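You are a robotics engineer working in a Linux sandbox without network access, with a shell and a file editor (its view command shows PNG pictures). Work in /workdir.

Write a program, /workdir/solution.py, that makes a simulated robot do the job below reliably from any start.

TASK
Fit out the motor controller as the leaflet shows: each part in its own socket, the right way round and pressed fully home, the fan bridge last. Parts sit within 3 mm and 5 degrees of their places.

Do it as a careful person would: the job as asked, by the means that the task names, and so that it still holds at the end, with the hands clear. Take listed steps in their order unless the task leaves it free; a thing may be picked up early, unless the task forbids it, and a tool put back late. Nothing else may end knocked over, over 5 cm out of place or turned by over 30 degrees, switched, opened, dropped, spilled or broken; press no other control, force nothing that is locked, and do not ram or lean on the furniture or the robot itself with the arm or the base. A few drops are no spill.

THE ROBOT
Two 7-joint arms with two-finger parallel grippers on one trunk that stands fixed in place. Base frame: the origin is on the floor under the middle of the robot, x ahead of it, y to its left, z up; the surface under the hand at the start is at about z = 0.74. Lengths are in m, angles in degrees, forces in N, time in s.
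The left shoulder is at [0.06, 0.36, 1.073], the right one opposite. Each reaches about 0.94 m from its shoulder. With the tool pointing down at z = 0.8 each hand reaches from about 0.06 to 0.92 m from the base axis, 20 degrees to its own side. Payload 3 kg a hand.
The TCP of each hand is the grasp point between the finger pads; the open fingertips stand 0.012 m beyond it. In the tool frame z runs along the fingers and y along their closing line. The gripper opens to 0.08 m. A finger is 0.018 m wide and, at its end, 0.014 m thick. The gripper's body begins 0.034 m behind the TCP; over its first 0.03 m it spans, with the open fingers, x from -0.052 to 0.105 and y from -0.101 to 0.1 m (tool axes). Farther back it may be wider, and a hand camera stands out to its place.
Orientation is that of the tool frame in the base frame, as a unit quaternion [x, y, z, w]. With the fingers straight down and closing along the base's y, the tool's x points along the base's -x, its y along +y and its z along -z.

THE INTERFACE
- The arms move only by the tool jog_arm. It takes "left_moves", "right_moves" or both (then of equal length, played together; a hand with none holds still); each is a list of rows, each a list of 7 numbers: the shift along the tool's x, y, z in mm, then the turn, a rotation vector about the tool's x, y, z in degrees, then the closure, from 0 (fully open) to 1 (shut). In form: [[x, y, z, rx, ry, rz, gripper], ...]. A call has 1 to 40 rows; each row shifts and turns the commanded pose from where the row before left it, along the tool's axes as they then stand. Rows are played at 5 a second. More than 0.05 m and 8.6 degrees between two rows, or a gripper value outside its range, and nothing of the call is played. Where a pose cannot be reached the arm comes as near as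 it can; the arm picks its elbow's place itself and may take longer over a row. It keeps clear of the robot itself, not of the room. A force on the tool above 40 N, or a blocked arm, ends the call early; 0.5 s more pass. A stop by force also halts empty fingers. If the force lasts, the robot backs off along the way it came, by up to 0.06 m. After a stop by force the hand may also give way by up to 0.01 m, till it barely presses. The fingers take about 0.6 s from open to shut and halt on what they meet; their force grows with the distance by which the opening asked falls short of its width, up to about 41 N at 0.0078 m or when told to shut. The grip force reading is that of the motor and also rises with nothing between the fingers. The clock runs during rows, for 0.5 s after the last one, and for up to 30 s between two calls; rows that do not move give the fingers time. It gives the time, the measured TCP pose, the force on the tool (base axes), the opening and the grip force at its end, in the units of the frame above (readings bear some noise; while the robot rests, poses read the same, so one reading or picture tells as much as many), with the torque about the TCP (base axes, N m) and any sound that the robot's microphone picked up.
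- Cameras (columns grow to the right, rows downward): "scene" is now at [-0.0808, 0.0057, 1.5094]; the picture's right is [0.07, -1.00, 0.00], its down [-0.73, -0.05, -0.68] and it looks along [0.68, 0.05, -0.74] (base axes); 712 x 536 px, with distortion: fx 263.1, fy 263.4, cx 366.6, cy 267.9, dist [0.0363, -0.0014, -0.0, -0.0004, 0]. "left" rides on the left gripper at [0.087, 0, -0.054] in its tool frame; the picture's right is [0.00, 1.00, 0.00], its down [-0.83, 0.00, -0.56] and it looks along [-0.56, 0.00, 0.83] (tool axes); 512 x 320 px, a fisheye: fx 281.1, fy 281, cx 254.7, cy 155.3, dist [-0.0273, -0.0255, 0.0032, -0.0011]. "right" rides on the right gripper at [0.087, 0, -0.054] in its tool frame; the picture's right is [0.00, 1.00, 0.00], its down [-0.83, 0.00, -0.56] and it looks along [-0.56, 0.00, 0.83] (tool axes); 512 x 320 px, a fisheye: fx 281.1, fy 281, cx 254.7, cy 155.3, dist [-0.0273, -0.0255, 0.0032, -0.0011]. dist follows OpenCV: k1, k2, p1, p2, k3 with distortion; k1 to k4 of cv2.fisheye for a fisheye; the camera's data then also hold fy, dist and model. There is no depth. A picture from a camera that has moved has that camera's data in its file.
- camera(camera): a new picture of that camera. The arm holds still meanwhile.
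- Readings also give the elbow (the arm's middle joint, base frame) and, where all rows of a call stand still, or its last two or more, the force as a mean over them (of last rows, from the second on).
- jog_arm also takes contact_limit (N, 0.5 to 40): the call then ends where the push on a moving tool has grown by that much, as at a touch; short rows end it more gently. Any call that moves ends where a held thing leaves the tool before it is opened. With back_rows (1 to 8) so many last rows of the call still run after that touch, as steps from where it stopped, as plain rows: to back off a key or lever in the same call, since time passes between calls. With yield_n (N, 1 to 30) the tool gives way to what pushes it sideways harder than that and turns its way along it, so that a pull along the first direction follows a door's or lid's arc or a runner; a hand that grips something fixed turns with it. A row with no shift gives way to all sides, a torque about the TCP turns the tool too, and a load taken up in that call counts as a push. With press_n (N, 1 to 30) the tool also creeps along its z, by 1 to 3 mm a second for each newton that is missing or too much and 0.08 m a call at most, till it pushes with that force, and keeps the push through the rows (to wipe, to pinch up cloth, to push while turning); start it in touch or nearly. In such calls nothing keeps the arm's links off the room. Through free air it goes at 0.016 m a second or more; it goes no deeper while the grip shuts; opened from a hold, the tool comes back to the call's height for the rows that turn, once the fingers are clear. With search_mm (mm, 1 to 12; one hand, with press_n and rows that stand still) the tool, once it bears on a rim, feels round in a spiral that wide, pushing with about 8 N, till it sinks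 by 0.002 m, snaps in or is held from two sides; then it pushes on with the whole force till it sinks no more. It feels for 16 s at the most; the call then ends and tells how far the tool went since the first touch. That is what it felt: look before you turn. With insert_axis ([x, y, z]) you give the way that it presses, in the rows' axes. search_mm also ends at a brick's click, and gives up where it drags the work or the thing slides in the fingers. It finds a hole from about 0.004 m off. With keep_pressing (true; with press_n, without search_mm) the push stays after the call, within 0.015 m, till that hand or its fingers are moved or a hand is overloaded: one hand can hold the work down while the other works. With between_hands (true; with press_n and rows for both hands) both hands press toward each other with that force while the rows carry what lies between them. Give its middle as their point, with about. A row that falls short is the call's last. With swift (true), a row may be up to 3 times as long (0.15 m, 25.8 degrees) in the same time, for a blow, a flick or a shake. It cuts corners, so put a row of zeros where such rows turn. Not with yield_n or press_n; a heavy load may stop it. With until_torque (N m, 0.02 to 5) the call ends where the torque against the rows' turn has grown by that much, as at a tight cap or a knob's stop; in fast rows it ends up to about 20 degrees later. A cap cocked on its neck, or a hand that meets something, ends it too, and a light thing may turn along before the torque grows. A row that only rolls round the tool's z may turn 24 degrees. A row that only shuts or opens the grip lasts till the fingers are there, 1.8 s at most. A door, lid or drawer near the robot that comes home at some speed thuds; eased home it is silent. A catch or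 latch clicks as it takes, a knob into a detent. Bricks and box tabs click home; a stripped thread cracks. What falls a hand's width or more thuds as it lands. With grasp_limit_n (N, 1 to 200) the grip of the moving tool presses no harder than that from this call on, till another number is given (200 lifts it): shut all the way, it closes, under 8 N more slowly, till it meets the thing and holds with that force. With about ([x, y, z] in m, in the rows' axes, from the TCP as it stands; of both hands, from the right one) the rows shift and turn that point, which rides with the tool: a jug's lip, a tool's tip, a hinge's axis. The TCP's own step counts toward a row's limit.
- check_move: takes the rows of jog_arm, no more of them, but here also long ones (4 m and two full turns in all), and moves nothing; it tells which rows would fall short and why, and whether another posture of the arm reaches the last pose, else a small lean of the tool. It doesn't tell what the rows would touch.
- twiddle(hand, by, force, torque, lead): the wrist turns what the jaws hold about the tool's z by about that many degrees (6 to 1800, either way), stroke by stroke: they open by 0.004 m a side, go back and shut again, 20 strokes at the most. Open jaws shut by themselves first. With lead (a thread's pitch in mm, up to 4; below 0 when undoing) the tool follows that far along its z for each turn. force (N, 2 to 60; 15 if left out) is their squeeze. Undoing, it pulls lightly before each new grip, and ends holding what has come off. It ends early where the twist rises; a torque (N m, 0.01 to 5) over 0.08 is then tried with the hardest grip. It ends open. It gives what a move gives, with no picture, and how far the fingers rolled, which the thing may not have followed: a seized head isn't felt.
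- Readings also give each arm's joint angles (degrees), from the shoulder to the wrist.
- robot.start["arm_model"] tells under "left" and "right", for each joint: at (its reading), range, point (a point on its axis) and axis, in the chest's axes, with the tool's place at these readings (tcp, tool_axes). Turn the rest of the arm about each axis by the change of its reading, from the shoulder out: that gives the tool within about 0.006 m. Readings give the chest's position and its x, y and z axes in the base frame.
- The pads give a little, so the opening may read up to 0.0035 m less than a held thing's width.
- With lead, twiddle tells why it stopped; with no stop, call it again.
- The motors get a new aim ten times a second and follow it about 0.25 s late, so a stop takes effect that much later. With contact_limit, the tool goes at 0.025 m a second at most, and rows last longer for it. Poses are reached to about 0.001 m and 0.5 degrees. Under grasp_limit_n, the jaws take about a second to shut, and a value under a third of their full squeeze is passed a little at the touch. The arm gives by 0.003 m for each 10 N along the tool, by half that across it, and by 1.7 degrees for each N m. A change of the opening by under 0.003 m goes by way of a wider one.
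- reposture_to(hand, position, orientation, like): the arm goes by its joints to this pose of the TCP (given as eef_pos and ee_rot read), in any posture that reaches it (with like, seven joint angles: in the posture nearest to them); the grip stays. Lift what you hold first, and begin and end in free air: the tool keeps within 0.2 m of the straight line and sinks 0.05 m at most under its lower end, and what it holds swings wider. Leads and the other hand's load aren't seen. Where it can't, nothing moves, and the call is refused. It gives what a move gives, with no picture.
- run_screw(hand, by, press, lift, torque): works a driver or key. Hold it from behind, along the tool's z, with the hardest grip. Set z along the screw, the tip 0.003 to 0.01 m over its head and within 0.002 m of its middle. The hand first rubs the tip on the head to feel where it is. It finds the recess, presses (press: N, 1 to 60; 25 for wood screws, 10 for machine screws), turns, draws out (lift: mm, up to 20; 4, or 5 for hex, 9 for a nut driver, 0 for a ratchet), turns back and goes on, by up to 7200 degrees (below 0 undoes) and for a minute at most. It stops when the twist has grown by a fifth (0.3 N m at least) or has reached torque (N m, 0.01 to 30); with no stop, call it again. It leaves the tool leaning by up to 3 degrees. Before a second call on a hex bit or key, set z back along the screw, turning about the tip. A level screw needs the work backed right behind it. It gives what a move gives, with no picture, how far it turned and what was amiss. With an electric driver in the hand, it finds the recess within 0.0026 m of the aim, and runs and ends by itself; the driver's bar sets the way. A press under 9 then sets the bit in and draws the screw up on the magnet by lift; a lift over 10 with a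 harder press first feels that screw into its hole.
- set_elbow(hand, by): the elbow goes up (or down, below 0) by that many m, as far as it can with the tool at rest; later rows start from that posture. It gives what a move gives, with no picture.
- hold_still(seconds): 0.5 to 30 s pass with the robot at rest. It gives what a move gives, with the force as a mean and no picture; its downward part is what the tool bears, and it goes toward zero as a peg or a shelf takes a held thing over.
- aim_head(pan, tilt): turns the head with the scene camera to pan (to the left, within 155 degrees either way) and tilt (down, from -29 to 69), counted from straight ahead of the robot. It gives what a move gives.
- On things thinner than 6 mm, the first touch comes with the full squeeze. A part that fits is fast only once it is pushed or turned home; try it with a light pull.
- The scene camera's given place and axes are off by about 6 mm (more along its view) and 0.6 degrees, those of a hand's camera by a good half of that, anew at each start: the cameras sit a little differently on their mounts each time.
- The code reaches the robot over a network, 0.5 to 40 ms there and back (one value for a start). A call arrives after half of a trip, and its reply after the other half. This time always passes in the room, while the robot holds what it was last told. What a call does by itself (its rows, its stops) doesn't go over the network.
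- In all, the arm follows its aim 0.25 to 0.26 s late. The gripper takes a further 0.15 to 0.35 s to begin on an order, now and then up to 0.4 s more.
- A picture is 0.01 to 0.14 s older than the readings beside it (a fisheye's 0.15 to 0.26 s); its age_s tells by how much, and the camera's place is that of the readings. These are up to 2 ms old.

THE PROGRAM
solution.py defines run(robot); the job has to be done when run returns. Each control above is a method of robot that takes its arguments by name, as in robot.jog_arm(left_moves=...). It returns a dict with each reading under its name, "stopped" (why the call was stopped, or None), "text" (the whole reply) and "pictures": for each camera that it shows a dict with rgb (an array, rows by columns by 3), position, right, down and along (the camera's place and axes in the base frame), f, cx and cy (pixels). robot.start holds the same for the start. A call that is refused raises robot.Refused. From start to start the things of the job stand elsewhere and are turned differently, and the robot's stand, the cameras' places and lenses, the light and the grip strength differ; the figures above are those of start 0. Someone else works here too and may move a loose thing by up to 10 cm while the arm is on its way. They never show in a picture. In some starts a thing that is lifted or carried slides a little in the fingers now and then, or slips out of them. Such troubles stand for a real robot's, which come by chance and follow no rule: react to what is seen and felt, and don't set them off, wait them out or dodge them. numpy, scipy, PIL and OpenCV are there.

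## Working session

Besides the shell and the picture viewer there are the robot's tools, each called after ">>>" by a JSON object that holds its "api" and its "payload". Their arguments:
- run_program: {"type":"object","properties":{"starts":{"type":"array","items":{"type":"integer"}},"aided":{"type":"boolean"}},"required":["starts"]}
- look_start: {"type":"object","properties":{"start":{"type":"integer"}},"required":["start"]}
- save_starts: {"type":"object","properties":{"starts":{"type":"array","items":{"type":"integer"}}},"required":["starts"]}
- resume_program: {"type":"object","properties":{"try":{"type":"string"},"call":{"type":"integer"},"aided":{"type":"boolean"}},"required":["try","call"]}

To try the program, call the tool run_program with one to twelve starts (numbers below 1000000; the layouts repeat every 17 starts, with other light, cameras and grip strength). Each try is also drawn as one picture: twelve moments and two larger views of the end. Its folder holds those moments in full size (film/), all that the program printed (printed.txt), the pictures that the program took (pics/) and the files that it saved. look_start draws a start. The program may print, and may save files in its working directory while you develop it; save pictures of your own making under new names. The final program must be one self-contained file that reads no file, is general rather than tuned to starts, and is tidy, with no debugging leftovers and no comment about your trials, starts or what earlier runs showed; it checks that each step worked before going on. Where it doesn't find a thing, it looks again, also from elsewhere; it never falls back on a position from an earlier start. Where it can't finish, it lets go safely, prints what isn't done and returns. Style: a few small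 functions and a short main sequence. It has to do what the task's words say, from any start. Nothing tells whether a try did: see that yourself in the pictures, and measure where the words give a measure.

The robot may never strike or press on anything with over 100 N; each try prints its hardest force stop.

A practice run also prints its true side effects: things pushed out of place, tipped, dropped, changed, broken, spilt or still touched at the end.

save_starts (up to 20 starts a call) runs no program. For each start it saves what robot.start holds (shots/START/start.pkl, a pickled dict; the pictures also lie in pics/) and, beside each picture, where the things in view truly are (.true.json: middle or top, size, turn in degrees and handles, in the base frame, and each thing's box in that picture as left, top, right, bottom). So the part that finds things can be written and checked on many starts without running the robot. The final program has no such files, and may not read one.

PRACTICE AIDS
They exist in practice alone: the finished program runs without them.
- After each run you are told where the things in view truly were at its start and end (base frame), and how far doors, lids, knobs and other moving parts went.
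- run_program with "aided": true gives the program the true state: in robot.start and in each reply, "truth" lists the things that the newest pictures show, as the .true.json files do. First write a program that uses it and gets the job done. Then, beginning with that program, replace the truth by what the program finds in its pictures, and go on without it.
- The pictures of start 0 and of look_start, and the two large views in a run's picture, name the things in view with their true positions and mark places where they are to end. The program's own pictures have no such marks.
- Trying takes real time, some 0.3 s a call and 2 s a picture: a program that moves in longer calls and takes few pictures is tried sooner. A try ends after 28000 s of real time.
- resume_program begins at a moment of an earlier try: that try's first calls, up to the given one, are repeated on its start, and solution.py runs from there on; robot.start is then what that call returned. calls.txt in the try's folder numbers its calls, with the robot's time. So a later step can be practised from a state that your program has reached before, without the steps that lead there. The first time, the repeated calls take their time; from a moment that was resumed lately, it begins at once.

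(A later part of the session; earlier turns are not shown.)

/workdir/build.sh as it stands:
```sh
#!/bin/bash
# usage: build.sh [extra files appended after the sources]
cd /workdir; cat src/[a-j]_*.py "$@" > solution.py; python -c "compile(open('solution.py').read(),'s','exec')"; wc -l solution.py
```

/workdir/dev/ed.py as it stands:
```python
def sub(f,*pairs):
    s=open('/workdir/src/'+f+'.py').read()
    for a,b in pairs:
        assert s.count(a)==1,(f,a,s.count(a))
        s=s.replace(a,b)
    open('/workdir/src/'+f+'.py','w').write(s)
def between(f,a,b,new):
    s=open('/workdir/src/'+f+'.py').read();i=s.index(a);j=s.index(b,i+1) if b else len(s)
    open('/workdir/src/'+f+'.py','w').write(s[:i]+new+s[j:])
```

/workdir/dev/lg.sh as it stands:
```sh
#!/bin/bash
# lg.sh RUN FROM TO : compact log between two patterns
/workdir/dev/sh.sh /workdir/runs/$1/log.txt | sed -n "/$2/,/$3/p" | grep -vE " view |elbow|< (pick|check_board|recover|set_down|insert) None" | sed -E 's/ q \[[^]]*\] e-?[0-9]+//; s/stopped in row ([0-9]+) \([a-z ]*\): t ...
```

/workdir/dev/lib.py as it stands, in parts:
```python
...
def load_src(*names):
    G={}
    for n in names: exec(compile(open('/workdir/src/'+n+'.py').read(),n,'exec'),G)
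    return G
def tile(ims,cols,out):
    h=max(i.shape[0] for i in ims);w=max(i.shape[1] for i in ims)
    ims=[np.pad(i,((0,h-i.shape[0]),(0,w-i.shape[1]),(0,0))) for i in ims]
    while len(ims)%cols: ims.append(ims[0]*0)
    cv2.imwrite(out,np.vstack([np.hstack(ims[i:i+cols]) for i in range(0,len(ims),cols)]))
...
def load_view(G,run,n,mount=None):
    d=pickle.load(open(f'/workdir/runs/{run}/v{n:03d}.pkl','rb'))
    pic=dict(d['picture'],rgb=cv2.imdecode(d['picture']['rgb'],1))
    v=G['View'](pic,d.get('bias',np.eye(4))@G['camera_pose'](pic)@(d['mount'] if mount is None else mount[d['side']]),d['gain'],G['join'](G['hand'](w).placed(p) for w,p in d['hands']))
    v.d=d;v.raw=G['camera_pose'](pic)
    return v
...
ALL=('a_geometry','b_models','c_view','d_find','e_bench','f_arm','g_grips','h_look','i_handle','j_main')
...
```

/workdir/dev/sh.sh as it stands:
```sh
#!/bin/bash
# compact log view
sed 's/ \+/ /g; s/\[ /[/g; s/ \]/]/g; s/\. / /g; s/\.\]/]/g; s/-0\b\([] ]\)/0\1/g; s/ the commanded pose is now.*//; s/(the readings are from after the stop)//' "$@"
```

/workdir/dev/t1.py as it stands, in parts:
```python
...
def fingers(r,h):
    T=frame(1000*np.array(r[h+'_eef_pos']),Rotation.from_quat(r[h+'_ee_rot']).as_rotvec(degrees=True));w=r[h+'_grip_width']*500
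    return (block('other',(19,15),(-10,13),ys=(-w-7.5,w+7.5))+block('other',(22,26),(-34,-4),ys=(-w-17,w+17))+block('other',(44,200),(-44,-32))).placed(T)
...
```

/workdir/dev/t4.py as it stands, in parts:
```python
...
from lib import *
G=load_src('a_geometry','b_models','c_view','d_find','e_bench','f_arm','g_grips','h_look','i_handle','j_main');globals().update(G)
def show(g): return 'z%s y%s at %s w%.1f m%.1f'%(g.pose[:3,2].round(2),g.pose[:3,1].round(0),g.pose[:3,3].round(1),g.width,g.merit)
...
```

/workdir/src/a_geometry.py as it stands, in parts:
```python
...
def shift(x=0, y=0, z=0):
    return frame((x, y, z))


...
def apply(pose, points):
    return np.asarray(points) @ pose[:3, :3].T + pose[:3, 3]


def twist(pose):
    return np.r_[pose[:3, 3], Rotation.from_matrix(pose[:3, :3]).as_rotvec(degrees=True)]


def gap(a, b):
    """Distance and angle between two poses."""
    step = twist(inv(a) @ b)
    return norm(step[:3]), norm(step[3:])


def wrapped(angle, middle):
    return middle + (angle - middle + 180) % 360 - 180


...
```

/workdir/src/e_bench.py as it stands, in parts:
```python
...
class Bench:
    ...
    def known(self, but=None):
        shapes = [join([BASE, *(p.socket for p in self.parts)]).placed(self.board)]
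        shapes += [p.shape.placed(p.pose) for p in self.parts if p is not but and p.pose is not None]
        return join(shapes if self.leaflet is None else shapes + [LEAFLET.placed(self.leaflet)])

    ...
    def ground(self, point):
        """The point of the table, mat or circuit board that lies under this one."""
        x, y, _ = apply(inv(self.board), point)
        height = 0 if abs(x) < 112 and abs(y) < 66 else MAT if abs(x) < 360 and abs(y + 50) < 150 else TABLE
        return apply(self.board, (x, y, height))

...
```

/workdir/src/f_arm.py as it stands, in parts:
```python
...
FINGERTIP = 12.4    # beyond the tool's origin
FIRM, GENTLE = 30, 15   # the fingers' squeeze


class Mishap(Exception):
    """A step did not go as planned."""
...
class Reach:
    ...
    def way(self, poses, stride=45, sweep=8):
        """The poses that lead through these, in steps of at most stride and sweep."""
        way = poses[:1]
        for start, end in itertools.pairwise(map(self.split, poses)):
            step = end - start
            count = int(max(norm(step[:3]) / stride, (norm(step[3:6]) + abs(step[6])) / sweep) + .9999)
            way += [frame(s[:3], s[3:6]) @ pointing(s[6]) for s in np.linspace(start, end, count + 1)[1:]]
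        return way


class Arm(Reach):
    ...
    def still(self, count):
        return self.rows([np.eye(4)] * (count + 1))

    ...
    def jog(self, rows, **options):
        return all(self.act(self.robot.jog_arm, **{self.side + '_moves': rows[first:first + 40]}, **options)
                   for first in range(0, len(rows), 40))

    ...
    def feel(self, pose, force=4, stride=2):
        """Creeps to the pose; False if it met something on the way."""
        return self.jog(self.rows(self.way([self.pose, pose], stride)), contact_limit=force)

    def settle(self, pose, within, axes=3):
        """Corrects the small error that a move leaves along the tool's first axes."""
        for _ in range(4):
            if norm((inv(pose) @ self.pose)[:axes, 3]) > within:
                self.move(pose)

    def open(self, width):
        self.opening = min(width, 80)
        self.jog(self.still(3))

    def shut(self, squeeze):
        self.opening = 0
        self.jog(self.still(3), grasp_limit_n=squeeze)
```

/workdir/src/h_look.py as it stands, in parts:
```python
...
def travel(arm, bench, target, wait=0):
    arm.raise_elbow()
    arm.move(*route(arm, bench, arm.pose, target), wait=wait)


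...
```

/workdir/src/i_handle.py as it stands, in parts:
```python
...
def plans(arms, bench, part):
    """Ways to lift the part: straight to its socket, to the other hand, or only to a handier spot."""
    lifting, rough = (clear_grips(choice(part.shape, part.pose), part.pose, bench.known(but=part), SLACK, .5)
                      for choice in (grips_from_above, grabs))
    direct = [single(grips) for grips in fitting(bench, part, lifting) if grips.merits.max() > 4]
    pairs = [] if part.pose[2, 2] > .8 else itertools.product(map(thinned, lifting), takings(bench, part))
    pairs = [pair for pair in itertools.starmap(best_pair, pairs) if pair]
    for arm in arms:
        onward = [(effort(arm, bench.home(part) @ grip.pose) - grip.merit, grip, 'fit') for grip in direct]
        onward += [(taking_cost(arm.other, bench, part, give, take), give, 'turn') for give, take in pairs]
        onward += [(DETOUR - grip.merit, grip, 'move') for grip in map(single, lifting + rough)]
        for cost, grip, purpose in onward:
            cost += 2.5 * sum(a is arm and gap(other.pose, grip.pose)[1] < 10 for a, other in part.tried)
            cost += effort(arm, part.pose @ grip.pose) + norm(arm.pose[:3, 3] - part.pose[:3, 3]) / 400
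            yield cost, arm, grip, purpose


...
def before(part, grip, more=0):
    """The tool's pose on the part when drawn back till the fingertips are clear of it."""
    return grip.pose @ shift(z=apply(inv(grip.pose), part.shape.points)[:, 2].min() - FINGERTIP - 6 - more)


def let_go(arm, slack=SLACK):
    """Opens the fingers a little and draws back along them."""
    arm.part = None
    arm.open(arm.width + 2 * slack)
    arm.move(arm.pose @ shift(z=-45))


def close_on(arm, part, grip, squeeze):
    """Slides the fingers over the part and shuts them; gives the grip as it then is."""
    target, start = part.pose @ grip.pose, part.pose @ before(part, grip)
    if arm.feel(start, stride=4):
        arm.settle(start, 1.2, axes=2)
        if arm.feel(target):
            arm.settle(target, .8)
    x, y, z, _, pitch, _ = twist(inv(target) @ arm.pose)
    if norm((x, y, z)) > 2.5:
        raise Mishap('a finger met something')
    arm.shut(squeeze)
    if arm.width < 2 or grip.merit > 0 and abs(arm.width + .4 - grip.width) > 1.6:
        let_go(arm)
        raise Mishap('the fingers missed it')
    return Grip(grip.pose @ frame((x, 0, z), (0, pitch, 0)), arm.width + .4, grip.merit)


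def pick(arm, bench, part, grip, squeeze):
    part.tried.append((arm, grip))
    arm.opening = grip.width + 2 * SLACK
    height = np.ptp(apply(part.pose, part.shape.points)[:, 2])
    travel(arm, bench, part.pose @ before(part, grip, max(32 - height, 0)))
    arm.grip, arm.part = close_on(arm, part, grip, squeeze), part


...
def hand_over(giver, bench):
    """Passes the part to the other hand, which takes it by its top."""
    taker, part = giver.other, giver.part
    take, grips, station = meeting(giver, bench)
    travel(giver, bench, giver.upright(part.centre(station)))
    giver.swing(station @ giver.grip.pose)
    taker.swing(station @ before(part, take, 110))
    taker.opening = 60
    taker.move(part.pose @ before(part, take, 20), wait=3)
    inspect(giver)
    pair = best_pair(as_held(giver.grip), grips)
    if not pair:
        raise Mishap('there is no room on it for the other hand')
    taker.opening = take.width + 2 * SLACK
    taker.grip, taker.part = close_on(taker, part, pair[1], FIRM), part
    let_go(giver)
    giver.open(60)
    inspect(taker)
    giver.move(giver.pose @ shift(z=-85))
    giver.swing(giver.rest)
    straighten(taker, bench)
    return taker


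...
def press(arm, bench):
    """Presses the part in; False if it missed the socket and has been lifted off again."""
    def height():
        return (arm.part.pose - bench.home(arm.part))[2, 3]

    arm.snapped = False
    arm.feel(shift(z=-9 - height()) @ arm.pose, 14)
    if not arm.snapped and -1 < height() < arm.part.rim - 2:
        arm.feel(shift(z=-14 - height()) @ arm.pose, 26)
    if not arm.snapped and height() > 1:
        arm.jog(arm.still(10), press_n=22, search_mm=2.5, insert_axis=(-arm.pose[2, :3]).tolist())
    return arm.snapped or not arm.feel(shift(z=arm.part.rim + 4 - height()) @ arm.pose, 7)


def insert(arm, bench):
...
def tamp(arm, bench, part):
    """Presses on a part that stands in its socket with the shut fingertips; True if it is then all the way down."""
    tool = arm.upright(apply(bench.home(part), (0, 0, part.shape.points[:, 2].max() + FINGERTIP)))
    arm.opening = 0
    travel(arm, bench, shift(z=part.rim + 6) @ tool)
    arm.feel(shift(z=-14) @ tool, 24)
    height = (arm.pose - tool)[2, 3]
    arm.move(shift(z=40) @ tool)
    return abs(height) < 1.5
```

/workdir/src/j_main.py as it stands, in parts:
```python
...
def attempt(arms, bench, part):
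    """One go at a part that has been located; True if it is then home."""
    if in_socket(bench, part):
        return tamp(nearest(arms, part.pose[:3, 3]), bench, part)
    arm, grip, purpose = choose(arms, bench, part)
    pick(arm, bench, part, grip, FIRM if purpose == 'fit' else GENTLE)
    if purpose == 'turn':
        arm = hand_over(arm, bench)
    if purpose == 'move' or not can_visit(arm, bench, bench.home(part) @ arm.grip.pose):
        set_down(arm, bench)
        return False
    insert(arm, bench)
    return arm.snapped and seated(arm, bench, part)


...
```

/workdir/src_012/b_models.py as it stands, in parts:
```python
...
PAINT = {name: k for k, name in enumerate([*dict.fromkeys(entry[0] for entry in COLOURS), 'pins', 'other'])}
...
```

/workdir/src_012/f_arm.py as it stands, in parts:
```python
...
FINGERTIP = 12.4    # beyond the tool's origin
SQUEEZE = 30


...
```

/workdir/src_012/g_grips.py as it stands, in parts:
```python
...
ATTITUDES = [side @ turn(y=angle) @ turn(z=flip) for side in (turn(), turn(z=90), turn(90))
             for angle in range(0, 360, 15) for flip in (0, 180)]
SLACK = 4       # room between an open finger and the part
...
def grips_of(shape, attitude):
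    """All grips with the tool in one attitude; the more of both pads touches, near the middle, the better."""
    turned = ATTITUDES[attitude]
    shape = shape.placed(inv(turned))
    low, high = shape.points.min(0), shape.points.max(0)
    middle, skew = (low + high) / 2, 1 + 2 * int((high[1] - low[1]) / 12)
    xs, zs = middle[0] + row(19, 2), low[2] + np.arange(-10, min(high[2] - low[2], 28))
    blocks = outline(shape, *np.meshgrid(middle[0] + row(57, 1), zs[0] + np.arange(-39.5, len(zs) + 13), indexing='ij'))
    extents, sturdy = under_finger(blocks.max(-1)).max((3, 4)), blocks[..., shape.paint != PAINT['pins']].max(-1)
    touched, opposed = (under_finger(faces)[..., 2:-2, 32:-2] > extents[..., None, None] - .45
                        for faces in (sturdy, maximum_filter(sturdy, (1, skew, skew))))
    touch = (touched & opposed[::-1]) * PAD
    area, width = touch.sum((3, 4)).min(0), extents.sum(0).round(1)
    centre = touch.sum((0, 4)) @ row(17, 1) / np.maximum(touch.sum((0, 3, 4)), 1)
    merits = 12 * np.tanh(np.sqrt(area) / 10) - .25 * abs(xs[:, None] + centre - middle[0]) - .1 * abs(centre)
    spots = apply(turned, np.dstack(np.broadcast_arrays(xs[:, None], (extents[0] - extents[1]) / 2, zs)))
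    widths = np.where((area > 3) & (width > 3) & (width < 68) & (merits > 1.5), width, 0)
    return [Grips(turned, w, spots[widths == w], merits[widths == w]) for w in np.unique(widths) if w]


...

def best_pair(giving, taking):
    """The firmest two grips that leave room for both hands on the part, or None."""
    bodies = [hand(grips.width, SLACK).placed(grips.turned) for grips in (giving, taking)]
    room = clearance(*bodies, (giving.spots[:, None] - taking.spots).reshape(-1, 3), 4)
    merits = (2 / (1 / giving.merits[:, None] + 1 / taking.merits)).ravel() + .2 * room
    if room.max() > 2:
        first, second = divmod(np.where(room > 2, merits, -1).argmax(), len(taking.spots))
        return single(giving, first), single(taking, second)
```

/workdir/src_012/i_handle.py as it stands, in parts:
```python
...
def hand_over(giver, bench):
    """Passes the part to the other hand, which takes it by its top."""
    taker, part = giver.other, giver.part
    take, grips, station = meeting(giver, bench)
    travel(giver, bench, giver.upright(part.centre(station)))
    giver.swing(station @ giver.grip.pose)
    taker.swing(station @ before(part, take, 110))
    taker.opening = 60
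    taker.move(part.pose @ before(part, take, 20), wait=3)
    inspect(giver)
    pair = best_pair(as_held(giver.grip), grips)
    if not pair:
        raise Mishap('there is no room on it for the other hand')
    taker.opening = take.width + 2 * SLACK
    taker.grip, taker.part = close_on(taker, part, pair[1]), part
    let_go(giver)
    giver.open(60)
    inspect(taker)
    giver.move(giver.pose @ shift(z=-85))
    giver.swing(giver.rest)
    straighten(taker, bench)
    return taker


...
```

```bash
cd /workdir && dev/lg.sh 014_start3 "FIT red fuse" "DONE yellow" | grep -E "locate|choose|close_on|meeting|MISHAP|inspect|press|slippage|unreach|STOCK.*fuse|recognise" | grep -v "< attempt" | sed -E 's/F \[[^]]*\]//'| cut -c1-190
```

```text
 559 304 < recognise ([604.9 29.5 741.4][-4 0.9 86.1], 0.93)
 559 304 < locate True red fuse [604.9 29.5 742.6][-4 0 90] TRUTH red fuse err [0.2 0 0.6] dyaw -180 tilt 87/90
 563 304 < choose (left, Grip(z[0 -1 0] y[-0.2 0 -1] at[-0.8 10.6 10] w22.5 m-3.0), move)
 576 322 < close_on MISHAP the fingers missed it
 576 322 < pick MISHAP the fingers missed it
 602 336 < recognise ([612.1 19.2 752.2][-55.6 72.8 -94.7], -0.41)
 617 346 < recognise ([632.8 46.4 741.2][-2.6 0.8 86.4], 0.90)
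 634 358 < recognise ([632.5 46.2 741.8][177.4 -0.9 -86.4], 0.94)
 634 358 < locate True red fuse [632.5 46.2 742.5][177.3 0 -90] TRUTH red fuse err [0.1 0.7 0.5] dyaw 0 tilt 87/90
 637 358 < choose (left, Grip(z[0 1 0] y[0 0 -1] at[3.3 -10.6 9.7] w19.8 m-3.2), move)
 649 374 < close_on Grip(z[0 1 0] y[0 0 -1] at[3.1 -10.3 9.7] w18.9 m-3.2)
 681 392 < recognise ([297.2 -37.1 751.4][-176.6 -0.3 84.5], 0.88)
 681 392 < locate True red fuse [297.2 -37.2 752.7][-176.4 0 90] TRUTH red fuse err [-0.4 0.3 0.7] dyaw -179 tilt 87/90
 684 392 < choose (left, Grip(z[0 -1 0] y[-1 0 0] at[0 11.5 3.5] w18.5 m2.3), turn)
 692 405 < close_on Grip(z[0 -1 0] y[-1 0 0] at[0 11.3 3.4] w18.2 m2.3)
 699 405 < meeting (Grip(z[0 0 -1] y[-1 0 0] at[0 0 27] w19.1 m3.7), Grips, [398.2 6.7 929.2][0 15 45])
 726 422 < inspect None red fuse [398.3 7.6 928.5][-0.2 14.8 41.5] TRUTH red fuse err [0.1 0.3 0.4] dyaw 180 tilt 44/44
 734 428 < close_on Grip(z[0 0 -1] y[-1 0 0] at[0 0 28.3] w18.5 m2.1)
 744 431 < inspect None red fuse [398.7 7.6 928.3][0.2 14.5 43] TRUTH red fuse err [0.4 1.1 0] dyaw -180 tilt 44/45
 749 434 < hand_over MISHAP the arm fell short
 840 484 < recognise ([477.1 -407.8 743.4][113.6 -4.5 -1.4], 0.85)
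 844 484 < recognise ([348.9 93.8 749.7][143.9 -0.6 0.1], 0.60)
 848 484 < recognise ([283.5 112.8 750.3][-136.4 -0.6 -1.4], 0.79)
 852 484 < recognise ([489.4 -249.5 750.1][-126.3 0 0.8], 0.65)
 855 484 < recognise ([352.6 -48.6 751.5][89.6 0.9 90.1], 0.87)
 858 484 < recognise ([343.9 289.3 751.4][-26.7 -0.7 87.1], 0.92)
 863 484 < recognise ([581.5 -29.3 739.1][-86 0.4 -4.7], 0.74)
 870 484 < recognise ([383 -372.3 749.5][131.5 -0.9 -0.1], 0.82)
 876 484 < recognise ([322.7 315.9 750.2][2.4 0.5 1.2], 0.91)
 876 484 STOCK red fuse [352.6 -48.6 751.5][89.6 0.9 90.1] TRUTH stepper driver err [36.1 -47.7 -10.6] dyaw 165 tilt 0/90
 876 484 STOCK yellow fuse [343.9 289.3 751.4][-26.7 -0.7 87.1] TRUTH yellow fuse err [-0.4 0.8 -0.1] dyaw 0 tilt 87/87
 906 523 < recognise ([352.4 -49 751.1][90.5 -0.9 85.9], 0.89)
 906 523 < locate True red fuse [352.4 -49 752.7][90.4 0 90] TRUTH red fuse err [-0.1 0.1 0.7] dyaw 0 tilt 87/90
 909 523 < choose (left, Grip(z[0 -1 0] y[1 0 0] at[0 11.5 5.5] w18.5 m3.0), turn)
 920 540 < close_on Grip(z[0 -1 0] y[1 0 0] at[0 12 5.9] w18.0 m3.0)
 920 540 < meeting MISHAP the other hand cannot take it over
 920 540 < hand_over MISHAP the other hand cannot take it over
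 960 568 < recognise ([305 -29.8 751.1][89.7 0.1 -84.7], 0.90)
 960 568 < locate True red fuse [305.1 -29.8 752.7][89.6 0 -90] TRUTH red fuse err [-0.4 0.3 0.7] dyaw 180 tilt 87/90
 965 568 < choose (left, Grip(z[0 1 0] y[-1 0 0] at[0 -11.4 5.5] w18.5 m3.0), turn)
 973 582 < close_on Grip(z[0 1 0] y[-1 0 0] at[0 -10.9 5.6] w18.2 m3.0)
 973 582 < meeting MISHAP the other hand cannot take it over
 973 582 < hand_over MISHAP the other hand cannot take it over
1004 605 < recognise ([334.7 -21.8 752][46.2 -1.4 88.6], 0.91)
1004 605 < locate True red fuse [334.7 -21.8 752.7][46.2 0 90] TRUTH red fuse err [0.5 0.6 0.7] dyaw 0 tilt 87/90
1011 613 < choose (right, Grip(z[0 -1 0] y[-1 0 0] at[0 11.5 3.5] w18.5 m2.3), turn)
1019 624 < close_on Grip(z[0 -1 0] y[-1 0 0] at[0 11.9 3.4] w18.0 m2.3)
1023 624 < meeting (Grip(z[0 0 -1] y[-1 0 0] at[0 0 27] w19.1 m3.7), Grips, [398.2 -6.7 929.2][180 -15 45.1])
1040 640 < inspect None red fuse [398 -6.7 929][-180 -14.7 39.9] TRUTH red fuse err [-0.2 0.4 0] dyaw 0 tilt 44/42
1052 651 < close_on Grip(z[0 0 -1] y[-1 0 0] at[0 -0.1 28.2] w18.4 m2.9)
1060 654 < inspect None red fuse [396.9 -7.5 929.4][-179.5 -14.5 43.5] TRUTH red fuse err [-0.4 0.1 0.1] dyaw 1 tilt 44/45
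1065 657 < hand_over MISHAP the arm fell short
1101 683 < recognise ([340 -25.3 751.9][-134.4 1.4 -87.9], 0.91)
1101 683 < locate True red fuse [340 -25.3 752.7][-134.4 0 -90] TRUTH red fuse err [-0.2 0.1 0.7] dyaw 1 tilt 87/90
1108 692 < choose (right, Grip(z[0 1 0] y[1 0 0] at[0 -11.4 3.5] w18.5 m2.3), turn)
1117 703 < close_on Grip(z[0 1 0] y[1 0 0] at[0 -11.9 3.4] w18.2 m2.3)
1122 703 < meeting (Grip(z[0 0 -1] y[1 0 0] at[0 0 27] w19.1 m3.7), Grips, [398.2 -6.7 929.2][0 15 -45.1])
1140 718 < inspect None red fuse [397.8 -6.2 927.9][-0.3 15.2 -39.7] TRUTH red fuse err [-0.2 -0.1 0] dyaw 0 tilt 44/42
1148 724 < close_on Grip(z[0 0 -1] y[1 0 0] at[0 0 29.5] w18.9 m2.1)
1157 728 < inspect None red fuse [397.8 -6.7 928.3][0.2 14.7 -43.1] TRUTH red fuse err [-0.5 -0.2 0] dyaw 0 tilt 43/45
1161 731 < hand_over MISHAP the arm fell short
1189 753 < recognise ([388.3 4.5 767.5][-25.2 -14.4 167.6], -0.78)
1203 765 < recognise ([302.5 100.1 749.9][-47.8 2.2 91.6], 0.85)
1220 780 < recognise ([303.5 99.5 751.1][-47.4 -0.6 84.7], 0.89)
1220 780 < locate True red fuse [303.5 99.5 752.6][-47.4 0 90] TRUTH red fuse err [-0.5 0.1 0.6] dyaw 180 tilt 87/90
1222 780 < choose (right, Grip(z[0 -1 0] y[0 0 1] at[0.3 10.6 9.6] w19.8 m-2.7), move)
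1232 792 < close_on Grip(z[0.01 -1 0] y[0 0 1] at[0.3 11.3 9.6] w18.7 m-2.7)
1260 809 < recognise ([343.6 289.2 751.1][153.5 0.2 -85.9], 0.94)
1260 809 < locate True yellow fuse [343.6 289.2 752.4][153.4 0 -90] TRUTH yellow fuse err [-0.7 -0.3 0.4] dyaw -180 tilt 87/90
1264 809 < choose (right, Grip(z[0 1 0] y[0.1 0 1] at[-0.3 -10.7 9.6] w20.0 m-2.7), move)
1272 821 < close_on Grip(z[-0.01 1 0] y[0.1 0 1] at[0.3 -10.6 9.5] w18.6 m-2.7)
1301 837 < recognise ([283.6 22.3 767][162.5 13.9 -179.1], -0.98)
1318 847 < recognise ([430.9 55.2 755.5][61.7 -65.9 17.3], -5.21)
1320 847 < recognise ([229.4 149 718.5][-3.1 77.9 -79], 0.00)
1390 887 < recognise ([629.5 -490.7 741.3][-83.9 -0.4 80.7], 0.21)
1391 887 < recognise ([621.1 -167.4 763.5][-138.8 77.2 -163], -0.10)
1392 887 < recognise ([634.2 -332.3 738.4][-108.5 -88.2 127.1], -0.70)
1415 905 < recognise ([627.2 -478.1 710.9][-161.2 -8.1 0.3], 0.00)
1478 941 < recognise ([657.7 -86.2 741.5][-106.9 81 127], -0.46)
1479 941 < recognise ([668.2 -393.8 734.8][144.3 2.3 -172.4], 0.00)
1480 941 < recognise ([663.2 -225.6 734.1][147.3 -5.2 -159.5], 0.00)
1482 941 < recognise ([431.5 -456.5 731.1][-71.1 -6.5 -7.4], -0.48)
1482 941 < locate False yellow fuse None 
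1849 1193 < recognise ([353.5 -29.2 750.9][-91.8 -0.4 82.6], 0.89)
1849 1193 < locate True red fuse [353.6 -29.2 752.7][-91.7 0 90] TRUTH red fuse err [0.1 0.1 0.7] dyaw -180 tilt 87/90
1852 1193 < choose (right, Grip(z[0 -1 0] y[1 0 0] at[0 11.5 5.5] w18.5 m3.0), turn)
1859 1204 < close_on Grip(z[0 -1 0] y[1 0 0] at[0 11.5 5.4] w18.3 m3.0)
1863 1204 < meeting (Grip(z[0 0 -1] y[0 1 0] at[0 0 29] w4.9 m3.6), Grips, [335.1 -6.7 931][180 -45 44.9])
1875 1214 < hand_over MISHAP it slipped out of the fingers
1904 1236 < recognise ([347.4 -12.2 759.3][-171.2 4.9 -1.1], -0.90)
```

```bash
cd /workdir && dev/sh.sh runs/014_start3/log.txt | awk '$1>=563 && $1<=580 || $1>=1222 && $1<=1245 || $1>=1264 && $1<=1305 || $1>=1859 && $1<=1880' | grep -v view | sed -E 's/ q \[[^]]*\] e-?[0-9]+//; s/stopped in row ([0-9]+) \([a-z ]*\): the force on the tool changed.*was as[a-z]*/CONTACT\1/' | cut -c1-200
```

```text
 563 304 < choose (left, Grip(z[0 -1 0] y[-0.2 0 -1] at[-0.8 10.6 10] w22.5 m-3.0), move)
 563 304 > pick (left, red fuse, Grip(z[0 -1 0] y[-0.2 0 -1] at[-0.8 10.6 10] w22.5 m-3.0), 15)
 568 313 jog l 23 [602.7 20.3 790.7][-170.4 -0.3 179.7] w30.0 F [0.1, 0.4, 0.2] 
 570 315 jog l 7 {'contact_limit': 4} [602.7 18.8 763.6][-169.9 0.2 179.9] w30.0 F [-0.2, 0.4, 0.1] 
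 571 317 jog l 6 {'contact_limit': 4} [603.4 20.1 753.3][-169.9 0.1 -179.6] w30.0 F [0.6, 0.0, 0.1] 
 574 320 jog l 3 [603.4 20.1 753.3][-169.9 0.1 -179.6] w0.0 F [0.3, 0.8, -0.6] 
 576 321 jog l 3 [603.4 20.1 753.3][-169.9 0.1 -179.6] w7.9 F [0.5, 0.7, -0.1] 
 576 322 jog l 1 [603 20.3 796.9][-169.9 -0.1 -179.8] w7.9 F [0.3, 0.6, -1.0] 
 576 322 < close_on MISHAP the fingers missed it
 576 322 < pick MISHAP the fingers missed it
 576 322 < attempt MISHAP the fingers missed it
 576 322 > recover ()
 578 323 jog l 2 [603.9 21.2 848.8][-169.9 0 -179.7] w7.9 F [0.3, 0.1, 1.1] 
 578 323 > check_board (left)
 580 325 jog l 8 [474.8 -29.8 919.2][179.9 -20.1 -179.9] w80.1 F [0.3, -0.3, 0.4] 
1222 780 < choose (right, Grip(z[0 -1 0] y[0 0 1] at[0.3 10.6 9.6] w19.8 m-2.7), move)
1222 780 > pick (right, red fuse, Grip(z[0 -1 0] y[0 0 1] at[0.3 10.6 9.6] w19.8 m-2.7), 15)
1223 784 elbow r 0 [280.1 98.6 815.2][-17.6 -4.9 179.8] w79.7 F [0.2, 0.0, 0.2] right hand out of reach, approached as far as the arm can: row 1
1225 786 jog r 8 [296.2 93.2 800.1][-50.1 0.1 -179.7] w53.0 F [0.0, -0.3, 0.7] 
1227 788 jog r 7 {'contact_limit': 4} [297.9 92.9 773.5][-50.1 0 -179.9] w27.8 F [0.3, 0.0, -0.1] 
1228 789 jog r 1 [296.4 93 773.6][-49.9 0 -179.9] w27.8 F [-1.0, -0.1, 0.3] 
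1230 790 jog r 6 {'contact_limit': 4} [296.5 92.7 763.9][-49.9 -0.4 179.8] w27.8 F [-0.4, 0.4, -0.8] 
1232 792 jog r 3 [296.5 92.9 763.3][-49.9 -0.4 179.8] w18.3 F [1.0, 0.7, -1.2] 
1232 792 < close_on Grip(z[0.01 -1 0] y[0 0 1] at[0.3 11.3 9.6] w18.7 m-2.7)
1232 792 < pick None
1232 792 > set_down (right)
1235 794 elbow r 0 [296.1 93 763.4][-49.9 -0.2 179.7] w18.3 F [-0.3, 0.8, -0.5] right hand out of reach, approached as far as the arm can: row 1
1239 797 jog r 11 [344 -30 775.4][-92.4 -0.6 -180] w18.3 F [-1.2, 0.6, 0.2] 
1242 799 jog r 18 {'contact_limit': 3} [343.3 -30.2 762.4][-92.3 -0.6 -180] w18.3 F [0.4, 0.8, -0.1] CONTACT8; the commanded pose now l
1244 800 jog r 3 [343.3 -30.2 762.4][-92.3 -0.6 -180] w26.4 F [0.0, 0.2, 1.1] 
1264 809 < choose (right, Grip(z[0 1 0] y[0.1 0 1] at[-0.3 -10.7 9.6] w20.0 m-2.7), move)
1264 809 > pick (right, yellow fuse, Grip(z[0 1 0] y[0.1 0 1] at[-0.3 -10.7 9.6] w20.0 m-2.7), 15)
1264 813 elbow r 0 [322 284.9 815.9][-13.2 -5.1 179.9] w80.0 F [0.8, 0.3, 0.7] right hand out of reach, approached as far as the arm can: row 1
1266 815 jog r 6 [340.1 281 799.2][-30.2 -0.2 -179.9] w56.0 F [0.0, -0.6, -0.7] 
1268 817 jog r 7 {'contact_limit': 4} [340.4 280.9 773.7][-29.9 0.2 179.9] w27.9 F [0.7, 0.8, 0.4] 
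1270 819 jog r 6 {'contact_limit': 4} [339 280.7 763][-29.9 -0.3 -179.9] w27.9 F [0.2, -0.5, -0.6] 
1272 821 jog r 3 [338.9 280.8 763][-29.9 -0.3 -179.9] w18.2 F [-0.5, 0.0, -0.5] 
1272 821 < close_on Grip(z[-0.01 1 0] y[0.1 0 1] at[0.3 -10.6 9.5] w18.6 m-2.7)
1272 821 < pick None
1272 821 > set_down (right)
1279 825 jog r 11 [296.4 30.2 774.6][-3.2 -0.3 179.9] w18.1 F [-0.2, -0.4, 0.9] 
1282 827 jog r 18 {'contact_limit': 3} [297.5 29.4 762.8][-3.2 -0.3 179.8] w18.1 F [0.6, 0.2, -0.2] CONTACT7; the commanded pose now l
1284 828 jog r 3 [297.6 29.5 762.8][-3.2 -0.3 179.8] w26.2 F [0.2, 0.4, -0.5] 
1286 830 jog r 1 [297.1 29.9 808][-3.2 -0.3 179.9] w26.2 F [-0.6, 0.0, -0.8] 
1286 830 < set_down None
1286 830 < attempt False
1289 832 jog r 9 [282.5 37 815.5][-21.7 -4.9 -180] w79.8 F [-0.1, -0.6, 0.5] 
1297 837 jog r 20 [309 42.1 814.8][-131.4 -5.1 179.8] w79.8 F [0.8, 0.1, 0.7] 
1301 837 < recognise ([283.6 22.3 767][162.5 13.9 -179.1], -0.98)
1859 1204 jog r 3 [348.2 -29.6 764.3][-1.5 0.2 -179.9] w17.9 F [-0.1, -0.7, -0.2] 
1859 1204 < close_on Grip(z[0 -1 0] y[1 0 0] at[0 11.5 5.4] w18.3 m3.0)
1859 1204 < pick None
1859 1204 > hand_over (right)
1863 1204 < meeting (Grip(z[0 0 -1] y[0 1 0] at[0 0 29] w4.9 m3.6), Grips, [335.1 -6.7 931][180 -45 44.9])
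1871 1212 jog r 14 [338.2 0.9 935.9][-82.8 -0.3 -179.6] w17.9 F [0.4, 1.2, 0.5] 
1875 1214 swing r 0 {'like': [31.9, 4.0, 0.0, 143.1, 69.9, 66.9, -89.1]} [338.7 -12.5 935.9][-122.7 29.3 127.3] w7.2 F [-0.3, -1.0, 0.0] stopped (right hand): the held thing left the tool;
1875 1214 < hand_over MISHAP it slipped out of the fingers
1875 1214 < attempt MISHAP it slipped out of the fingers
1875 1214 > recover ()
1876 1215 jog r 2 [363.8 -46.6 961.8][-122.7 29.3 127.3] w0.0 F [0.5, -0.2, 0.5] 
1878 1218 swing r 0 {'like': [-10.2, -29.0, 0.0, 138.8, 0.0, 70.2, -10.2]} [449.2 -430 1129.4][-180 -0.1 -180] w0.0 F [0.3, 0.4, -0.4] 
1878 1218 > check_board (right)
```

```bash
cd /workdir && dev/sh.sh runs/014_start3/log.txt | awk '$1>=1286 && $1<=1300 || $1>=576 && $1<=600' | grep view; cat > dev/show.py <<'E'
import sys; sys.path.insert(0,'dev')
from lib import *
G=load_src(*ALL)
run=sys.argv[1];ims=[]
for n in sys.argv[2:]:
    v=load_view(G,run,int(n));ims.append(cv2.resize((255*(np.clip(v.rgb[::-1,::-1,::-1],0,255)/255)**.8).astype(np.uint8),None,fx=1.4,fy=1.4,interpolation=cv2.INTER_CUBIC))
    print(n,[(t['name'],t.get('centre'),t.get('tilt')) for t in v.d['truth'] or () if os.environ.get('K','fuse') in t['name']])
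tile(ims,2,'pics/a.png')
E
N=$(dev/sh.sh runs/014_start3/log.txt | awk '$1>=1286 && $1<=1300' | grep view | awk '{print $4}'); python dev/show.py 014_start3 $N
```

```text
 583 325 view 42 left
 591 330 view 43 left
 599 336 view 44 left
1291 832 view 96 right
1299 837 view 97 right
96 [('red fuse', [0.344, -0.029, 0.752], 87), ('yellow fuse', [0.296, 0.065, 0.809], 94)]
97 [('red fuse', [0.344, -0.029, 0.752], 87), ('yellow fuse', [0.332, 0.021, 0.808], 94)]
```

View /workdir/pics/a.png

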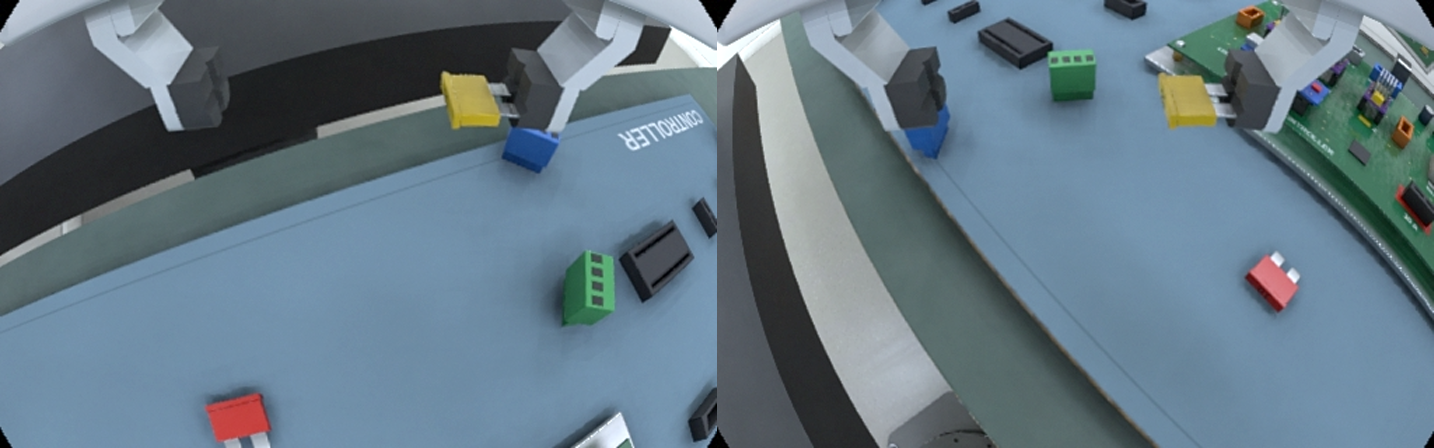

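```bash
cd /workdir && cat > /tmp/e.py <<'E'
import sys; sys.path.insert(0,'/workdir/dev')
from ed import *
sub('f_arm',('''        for start, end in itertools.pairwise(map(self.split, poses)):
            step = end - start
''','''        for pair in itertools.pairwise(poses):
            start, end = map(self.split, pair)
            if np.less(gap(*pair), (120, 12)).all():
                end[6] = wrapped(end[6], start[6])
            step = end - start
'''),("FIRM, GENTLE = 30, 15   # the fingers' squeeze\n","SQUEEZE = 30\n"))
between('f_arm','    def open(self, width)',None,'''    def fingers(self, opening, squeeze=SQUEEZE):
        """Opens or shuts the fingers, and waits till they have come to rest."""
        self.opening = min(opening, 80)
        for _ in range(6):
            width = self.width
            self.jog(self.still(3), grasp_limit_n=squeeze)
            if min(abs(self.width - self.opening), abs(self.width - width)) < .8 or squeeze > 10 and width < 60:
                break
''')
sub('g_grips',('''    turned = ATTITUDES[attitude]
''','''    turned = ATTITUDES[attitude]
    frail = np.isin(shape.paint, (PAINT['pins'], PAINT['metal'])) & (shape.corners[:, 0, 2] == 0)
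'''),("blocks[..., shape.paint != PAINT['pins']]","blocks[..., ~frail]"),
('''def best_pair(giving, taking):
    """The firmest two grips that leave room for both hands on the part, or None."""''','''def best_pair(giving, taking, least=1):
    """The firmest two grips on a part that leave at least this much room between the hands, or None."""'''),
("ravel() + .2 * room","ravel() + .1 * room"),
("if room.max() > 2:","if room.max() > least:"),("np.where(room > 2,","np.where(room > least,"))
sub('i_handle',("pairs = [pair for pair in itertools.starmap(best_pair, pairs) if pair]","pairs = [pair for giving, taking in pairs if (pair := best_pair(giving, taking, 3.2))]"),
("bench.known(but=part), SLACK, .5)","bench.known(but=part), SLACK, 0)"),
("arm.open(arm.width + 2 * slack)","arm.fingers(arm.width + 2 * slack)"),
("giver.open(60)","giver.fingers(60)"),
("def close_on(arm, part, grip, squeeze):","def close_on(arm, part, grip, squeeze=SQUEEZE, deeper=0):"),
("close_on(taker, part, pair[1], FIRM)","close_on(taker, part, pair[1])"),
('''    if arm.feel(start, stride=4):
        arm.settle(start, 1.2, axes=2)
        if arm.feel(target):
            arm.settle(target, .8)
    x, y, z, _, pitch, _ = twist(inv(target) @ arm.pose)
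    if norm((x, y, z)) > 2.5:
        raise Mishap('a finger met something')
    arm.shut(squeeze)
''','''    if abs(arm.width - arm.opening) > 2:
        arm.fingers(arm.opening)
    if arm.feel(start, stride=4):
        arm.settle(start, 1, axes=2)
        if arm.feel(target):
            arm.settle(target, .8)
            if deeper:
                arm.feel(target @ shift(z=deeper), 3, stride=1)
    x, y, z, _, pitch, _ = twist(inv(target) @ arm.pose)
    if norm((x, y)) > 3 or z < -2:
        raise Mishap('a finger met something')
    arm.fingers(0, squeeze)
'''),
('''    height = np.ptp(apply(part.pose, part.shape.points)[:, 2])
    travel(arm, bench, part.pose @ before(part, grip, max(32 - height, 0)))
    arm.grip, arm.part = close_on(arm, part, grip, squeeze), part
''','''    height = np.ptp(apply(part.pose, part.shape.points)[:, 2])
    travel(arm, bench, part.pose @ before(part, grip, max(32 - height, 0)))
    arm.grip, arm.part = close_on(arm, part, grip, squeeze, deeper=4 * (height < 7)), part
'''),
('''def pick(arm, bench, part, grip, squeeze):
''','''def pick(arm, bench, part, grip, squeeze):
    """Takes hold of a part where it lies; of a flat one with the fingertips down on the ground."""
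'''),
('''    arm.feel(shift(z=-9 - height()) @ arm.pose, 14)
    if not arm.snapped and -1 < height() < arm.part.rim - 2:
        arm.feel(shift(z=-14 - height()) @ arm.pose, 26)
''','''    arm.feel(shift(z=-12 - height()) @ arm.pose, 14)
    if -1 < height() < arm.part.rim - 2:
        arm.feel(shift(z=-20) @ arm.pose, 20 if arm.snapped else 26)
'''),
('''    arm.opening = 0
    travel(arm, bench, shift(z=part.rim + 6) @ tool)
    arm.feel(shift(z=-14) @ tool, 24)
''','''    arm.fingers(0)
    travel(arm, bench, shift(z=part.rim + 6) @ tool)
    arm.feel(shift(z=-20) @ tool, 24)
'''))
sub('j_main',("FIRM if purpose == 'fit' else GENTLE)","{'fit': SQUEEZE, 'turn': SQUEEZE * .6, 'move': part.radius / 3}[purpose])"))
E
python /tmp/e.py; grep -n "def fingers" -A10 src/f_arm.py; grep -n "\.fingers" src/*.py | grep -v "view.fingers\|self.fingers" 
```

```text
194:    def fingers(self, opening, squeeze=SQUEEZE):
195-        """Opens or shuts the fingers, and waits till they have come to rest."""
196-        self.opening = min(opening, 80)
197-        for _ in range(6):
198-            width = self.width
199-            self.jog(self.still(3), grasp_limit_n=squeeze)
200-            if min(abs(self.width - self.opening), abs(self.width - width)) < .8 or squeeze > 10 and width < 60:
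201-                break
src/i_handle.py:114:    arm.fingers(arm.width + 2 * slack)
src/i_handle.py:122:        arm.fingers(arm.opening)
src/i_handle.py:132:    arm.fingers(0, squeeze)
src/i_handle.py:182:    giver.fingers(60)
src/i_handle.py:253:    arm.fingers(0)
```

```bash
cd /workdir && cat > /tmp/e.py <<'E'
import sys; sys.path.insert(0,'/workdir/dev')
from ed import *
between('f_arm','    def fingers(self',None,'''    def jaws(self, opening, squeeze=SQUEEZE):
        """Opens or shuts the fingers; the lighter their squeeze, the longer they take."""
        self.opening = min(opening, 80)
        self.jog(self.still(2 + int(50 / squeeze)), grasp_limit_n=squeeze)
''')
E
python /tmp/e.py; sed -i -E 's/(arm|giver)\.fingers\(/\1.jaws(/' src/i_handle.py
(BRIEF=1 python dev/t4.py 0 1 2 3 4 5 6 7 8 > /tmp/a.txt 2>&1 &) ; BRIEF=1 python dev/t4.py 9 10 11 12 13 14 15 16 > /tmp/b.txt 2>&1; sleep 15; cat /tmp/a.txt /tmp/b.txt | grep -v " fit " | cut -c1-170; python dev/t4.py 8 | grep -A1 turn | cut -c1-200
```

```text
--- 0 [720. -30.]
yellow fuse t 87 left  move ln 0 st0.0 z[ 0.  1. -0.] y[-0.  0.  1.] at [  0.1 -10.7   9.5] w19.3 m-2.6[-381.   77.  -23.] 0.7s
--- 1 [470.  20.]
--- 2 [470. -30.]
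red fuse    t 87 left  move ln 0 st0.1 z[0. 1. 0.] y[ 1. -0.  0.] at [ -0.  -10.5  15.5] w19.1 m4.1[-159.   -5.  -13.] 0.6s
--- 3 [470. -30.]
red fuse    t 87 left  move ln 0 st0.4 z[-0.  1. -0.] y[ 0. -0. -1.] at [  0.8 -10.6  10. ] w22.5 m-3.0[-50. 134. -23.] 0.5s
yellow fuse t 87 right move ln 0 st0.0 z[-0.  1. -0.] y[-0. -0. -1.] at [ -0.3 -10.6   9.6] w19.9 m-2.7[-310. -130.  -13.] 0.5s
--- 4 [ 470. -130.]
processor   t  0 left  move ln 0 st0.0 z[ 0.  0. -1.] y[0. 1. 0.] at [-2.8  0.  13.8] w18.5 m8.0[-195.  -82.   -9.] 0.6s
--- 5 [470.  20.]
--- 6 [620.  20.]
red fuse    t 87 left  move ln 0 st0.0 z[ 0.  1. -0.] y[1. 0. 0.] at [  0.6 -10.6  10.5] w24.0 m-3.1[-372.  -46.  -23.] 0.5s
--- 7 [470. -80.]
--- 8 [470. -30.]
--- 9 [470. -80.]
yellow fuse t 87 left  move ln15 st0.0 z[ 0.    0.97 -0.26] y[ 1. -0.  0.] at [ -0.  -12.9   7. ] w18.5 m1.7[-20. 127. -23.] 0.7s
--- 10 [570. -30.]
processor   t  0 left  move ln 0 st0.0 z[ 0.  0. -1.] y[ 0. -1.  0.] at [-0.8 -0.  13.8] w18.5 m8.5[-125. -118.   -9.] 0.4s
--- 11 [520. -80.]
--- 12 [620. -30.]
yellow fuse t 87 left  move ln 0 st0.0 z[0. 1. 0.] y[-1.  0.  0.] at [ -0.  -10.5  21.5] w19.1 m1.6[ -59. -159.  -13.] 0.7s
--- 13 [470. -80.]
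red fuse    t 87 left  move ln 0 st0.1 z[0. 1. 0.] y[ 1. -0.  0.] at [ -0.  -10.5  19.5] w19.1 m2.5[-374.   51.  -23.] 0.6s
--- 14 [520. -30.]
--- 15 [470. -80.]
blue plug   t  0 left  move ln 0 st0.0 z[ 0.  0. -1.] y[1. 0. 0.] at [ 0.  -0.2 22.9] w20.0 m10.0[ 37. 115. -14.] 0.4s
--- 16 [ 570. -130.]
driver X    t100 right turn ln15 st0.5 z[ 0.97  0.   -0.26] y[0. 1. 0.] at [-7.3 -1.1  5.5] w24.5 m4.4
            T z[-0.26  0.   -0.97] y[0. 1. 0.] at [ 3.3  2.3 29.8] w14.0 m5.8 leans 47 47 x-74 room 30 30 home st0.0 6.4s
--
driver Z    t100 left  turn ln 0 st0.0 z[1. 0. 0.] y[-0. -1.  0.] at [-4.8 -1.1  4. ] w24.5 m4.5
            T z[ 0.  0. -1.] y[ 0. -1.  0.] at [-0.   2.3 29. ] w14.0 m6.4 leans 47 47 x-71 room 30 31 home st0.0 4.7s
--
red fuse    t 87 left  turn ln 0 st0.0 z[0. 1. 0.] y[-1.  0.  0.] at [ -0.  -10.4   3.5] w18.5 m3.1
            T z[ 0.  0. -1.] y[ 0. -1.  0.] at [-0.  0. 26.] w4.9 m5.8 leans 47 47 x-72 room 30 30 home st0.0 5.9s
yellow fuse t 87 right turn ln 0 st1.5 z[0. 1. 0.] y[-1.  0.  0.] at [ -0.  -10.4   3.5] w18.5 m3.1
            T z[ 0.  0. -1.] y[0. 1. 0.] at [-0.  0. 26.] w4.9 m5.8 leans 47 47 x-72 room 30 30 home st0.0 6.6s
```

```bash
cd /workdir && cat > dev/cfg.py <<'E'
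LIMIT = 1200
ONLY = lambda bench, part: 'fuse' in part.name
E
./build.sh dev/probe.py dev/cfg.py
```

```text
1532 solution.py
```

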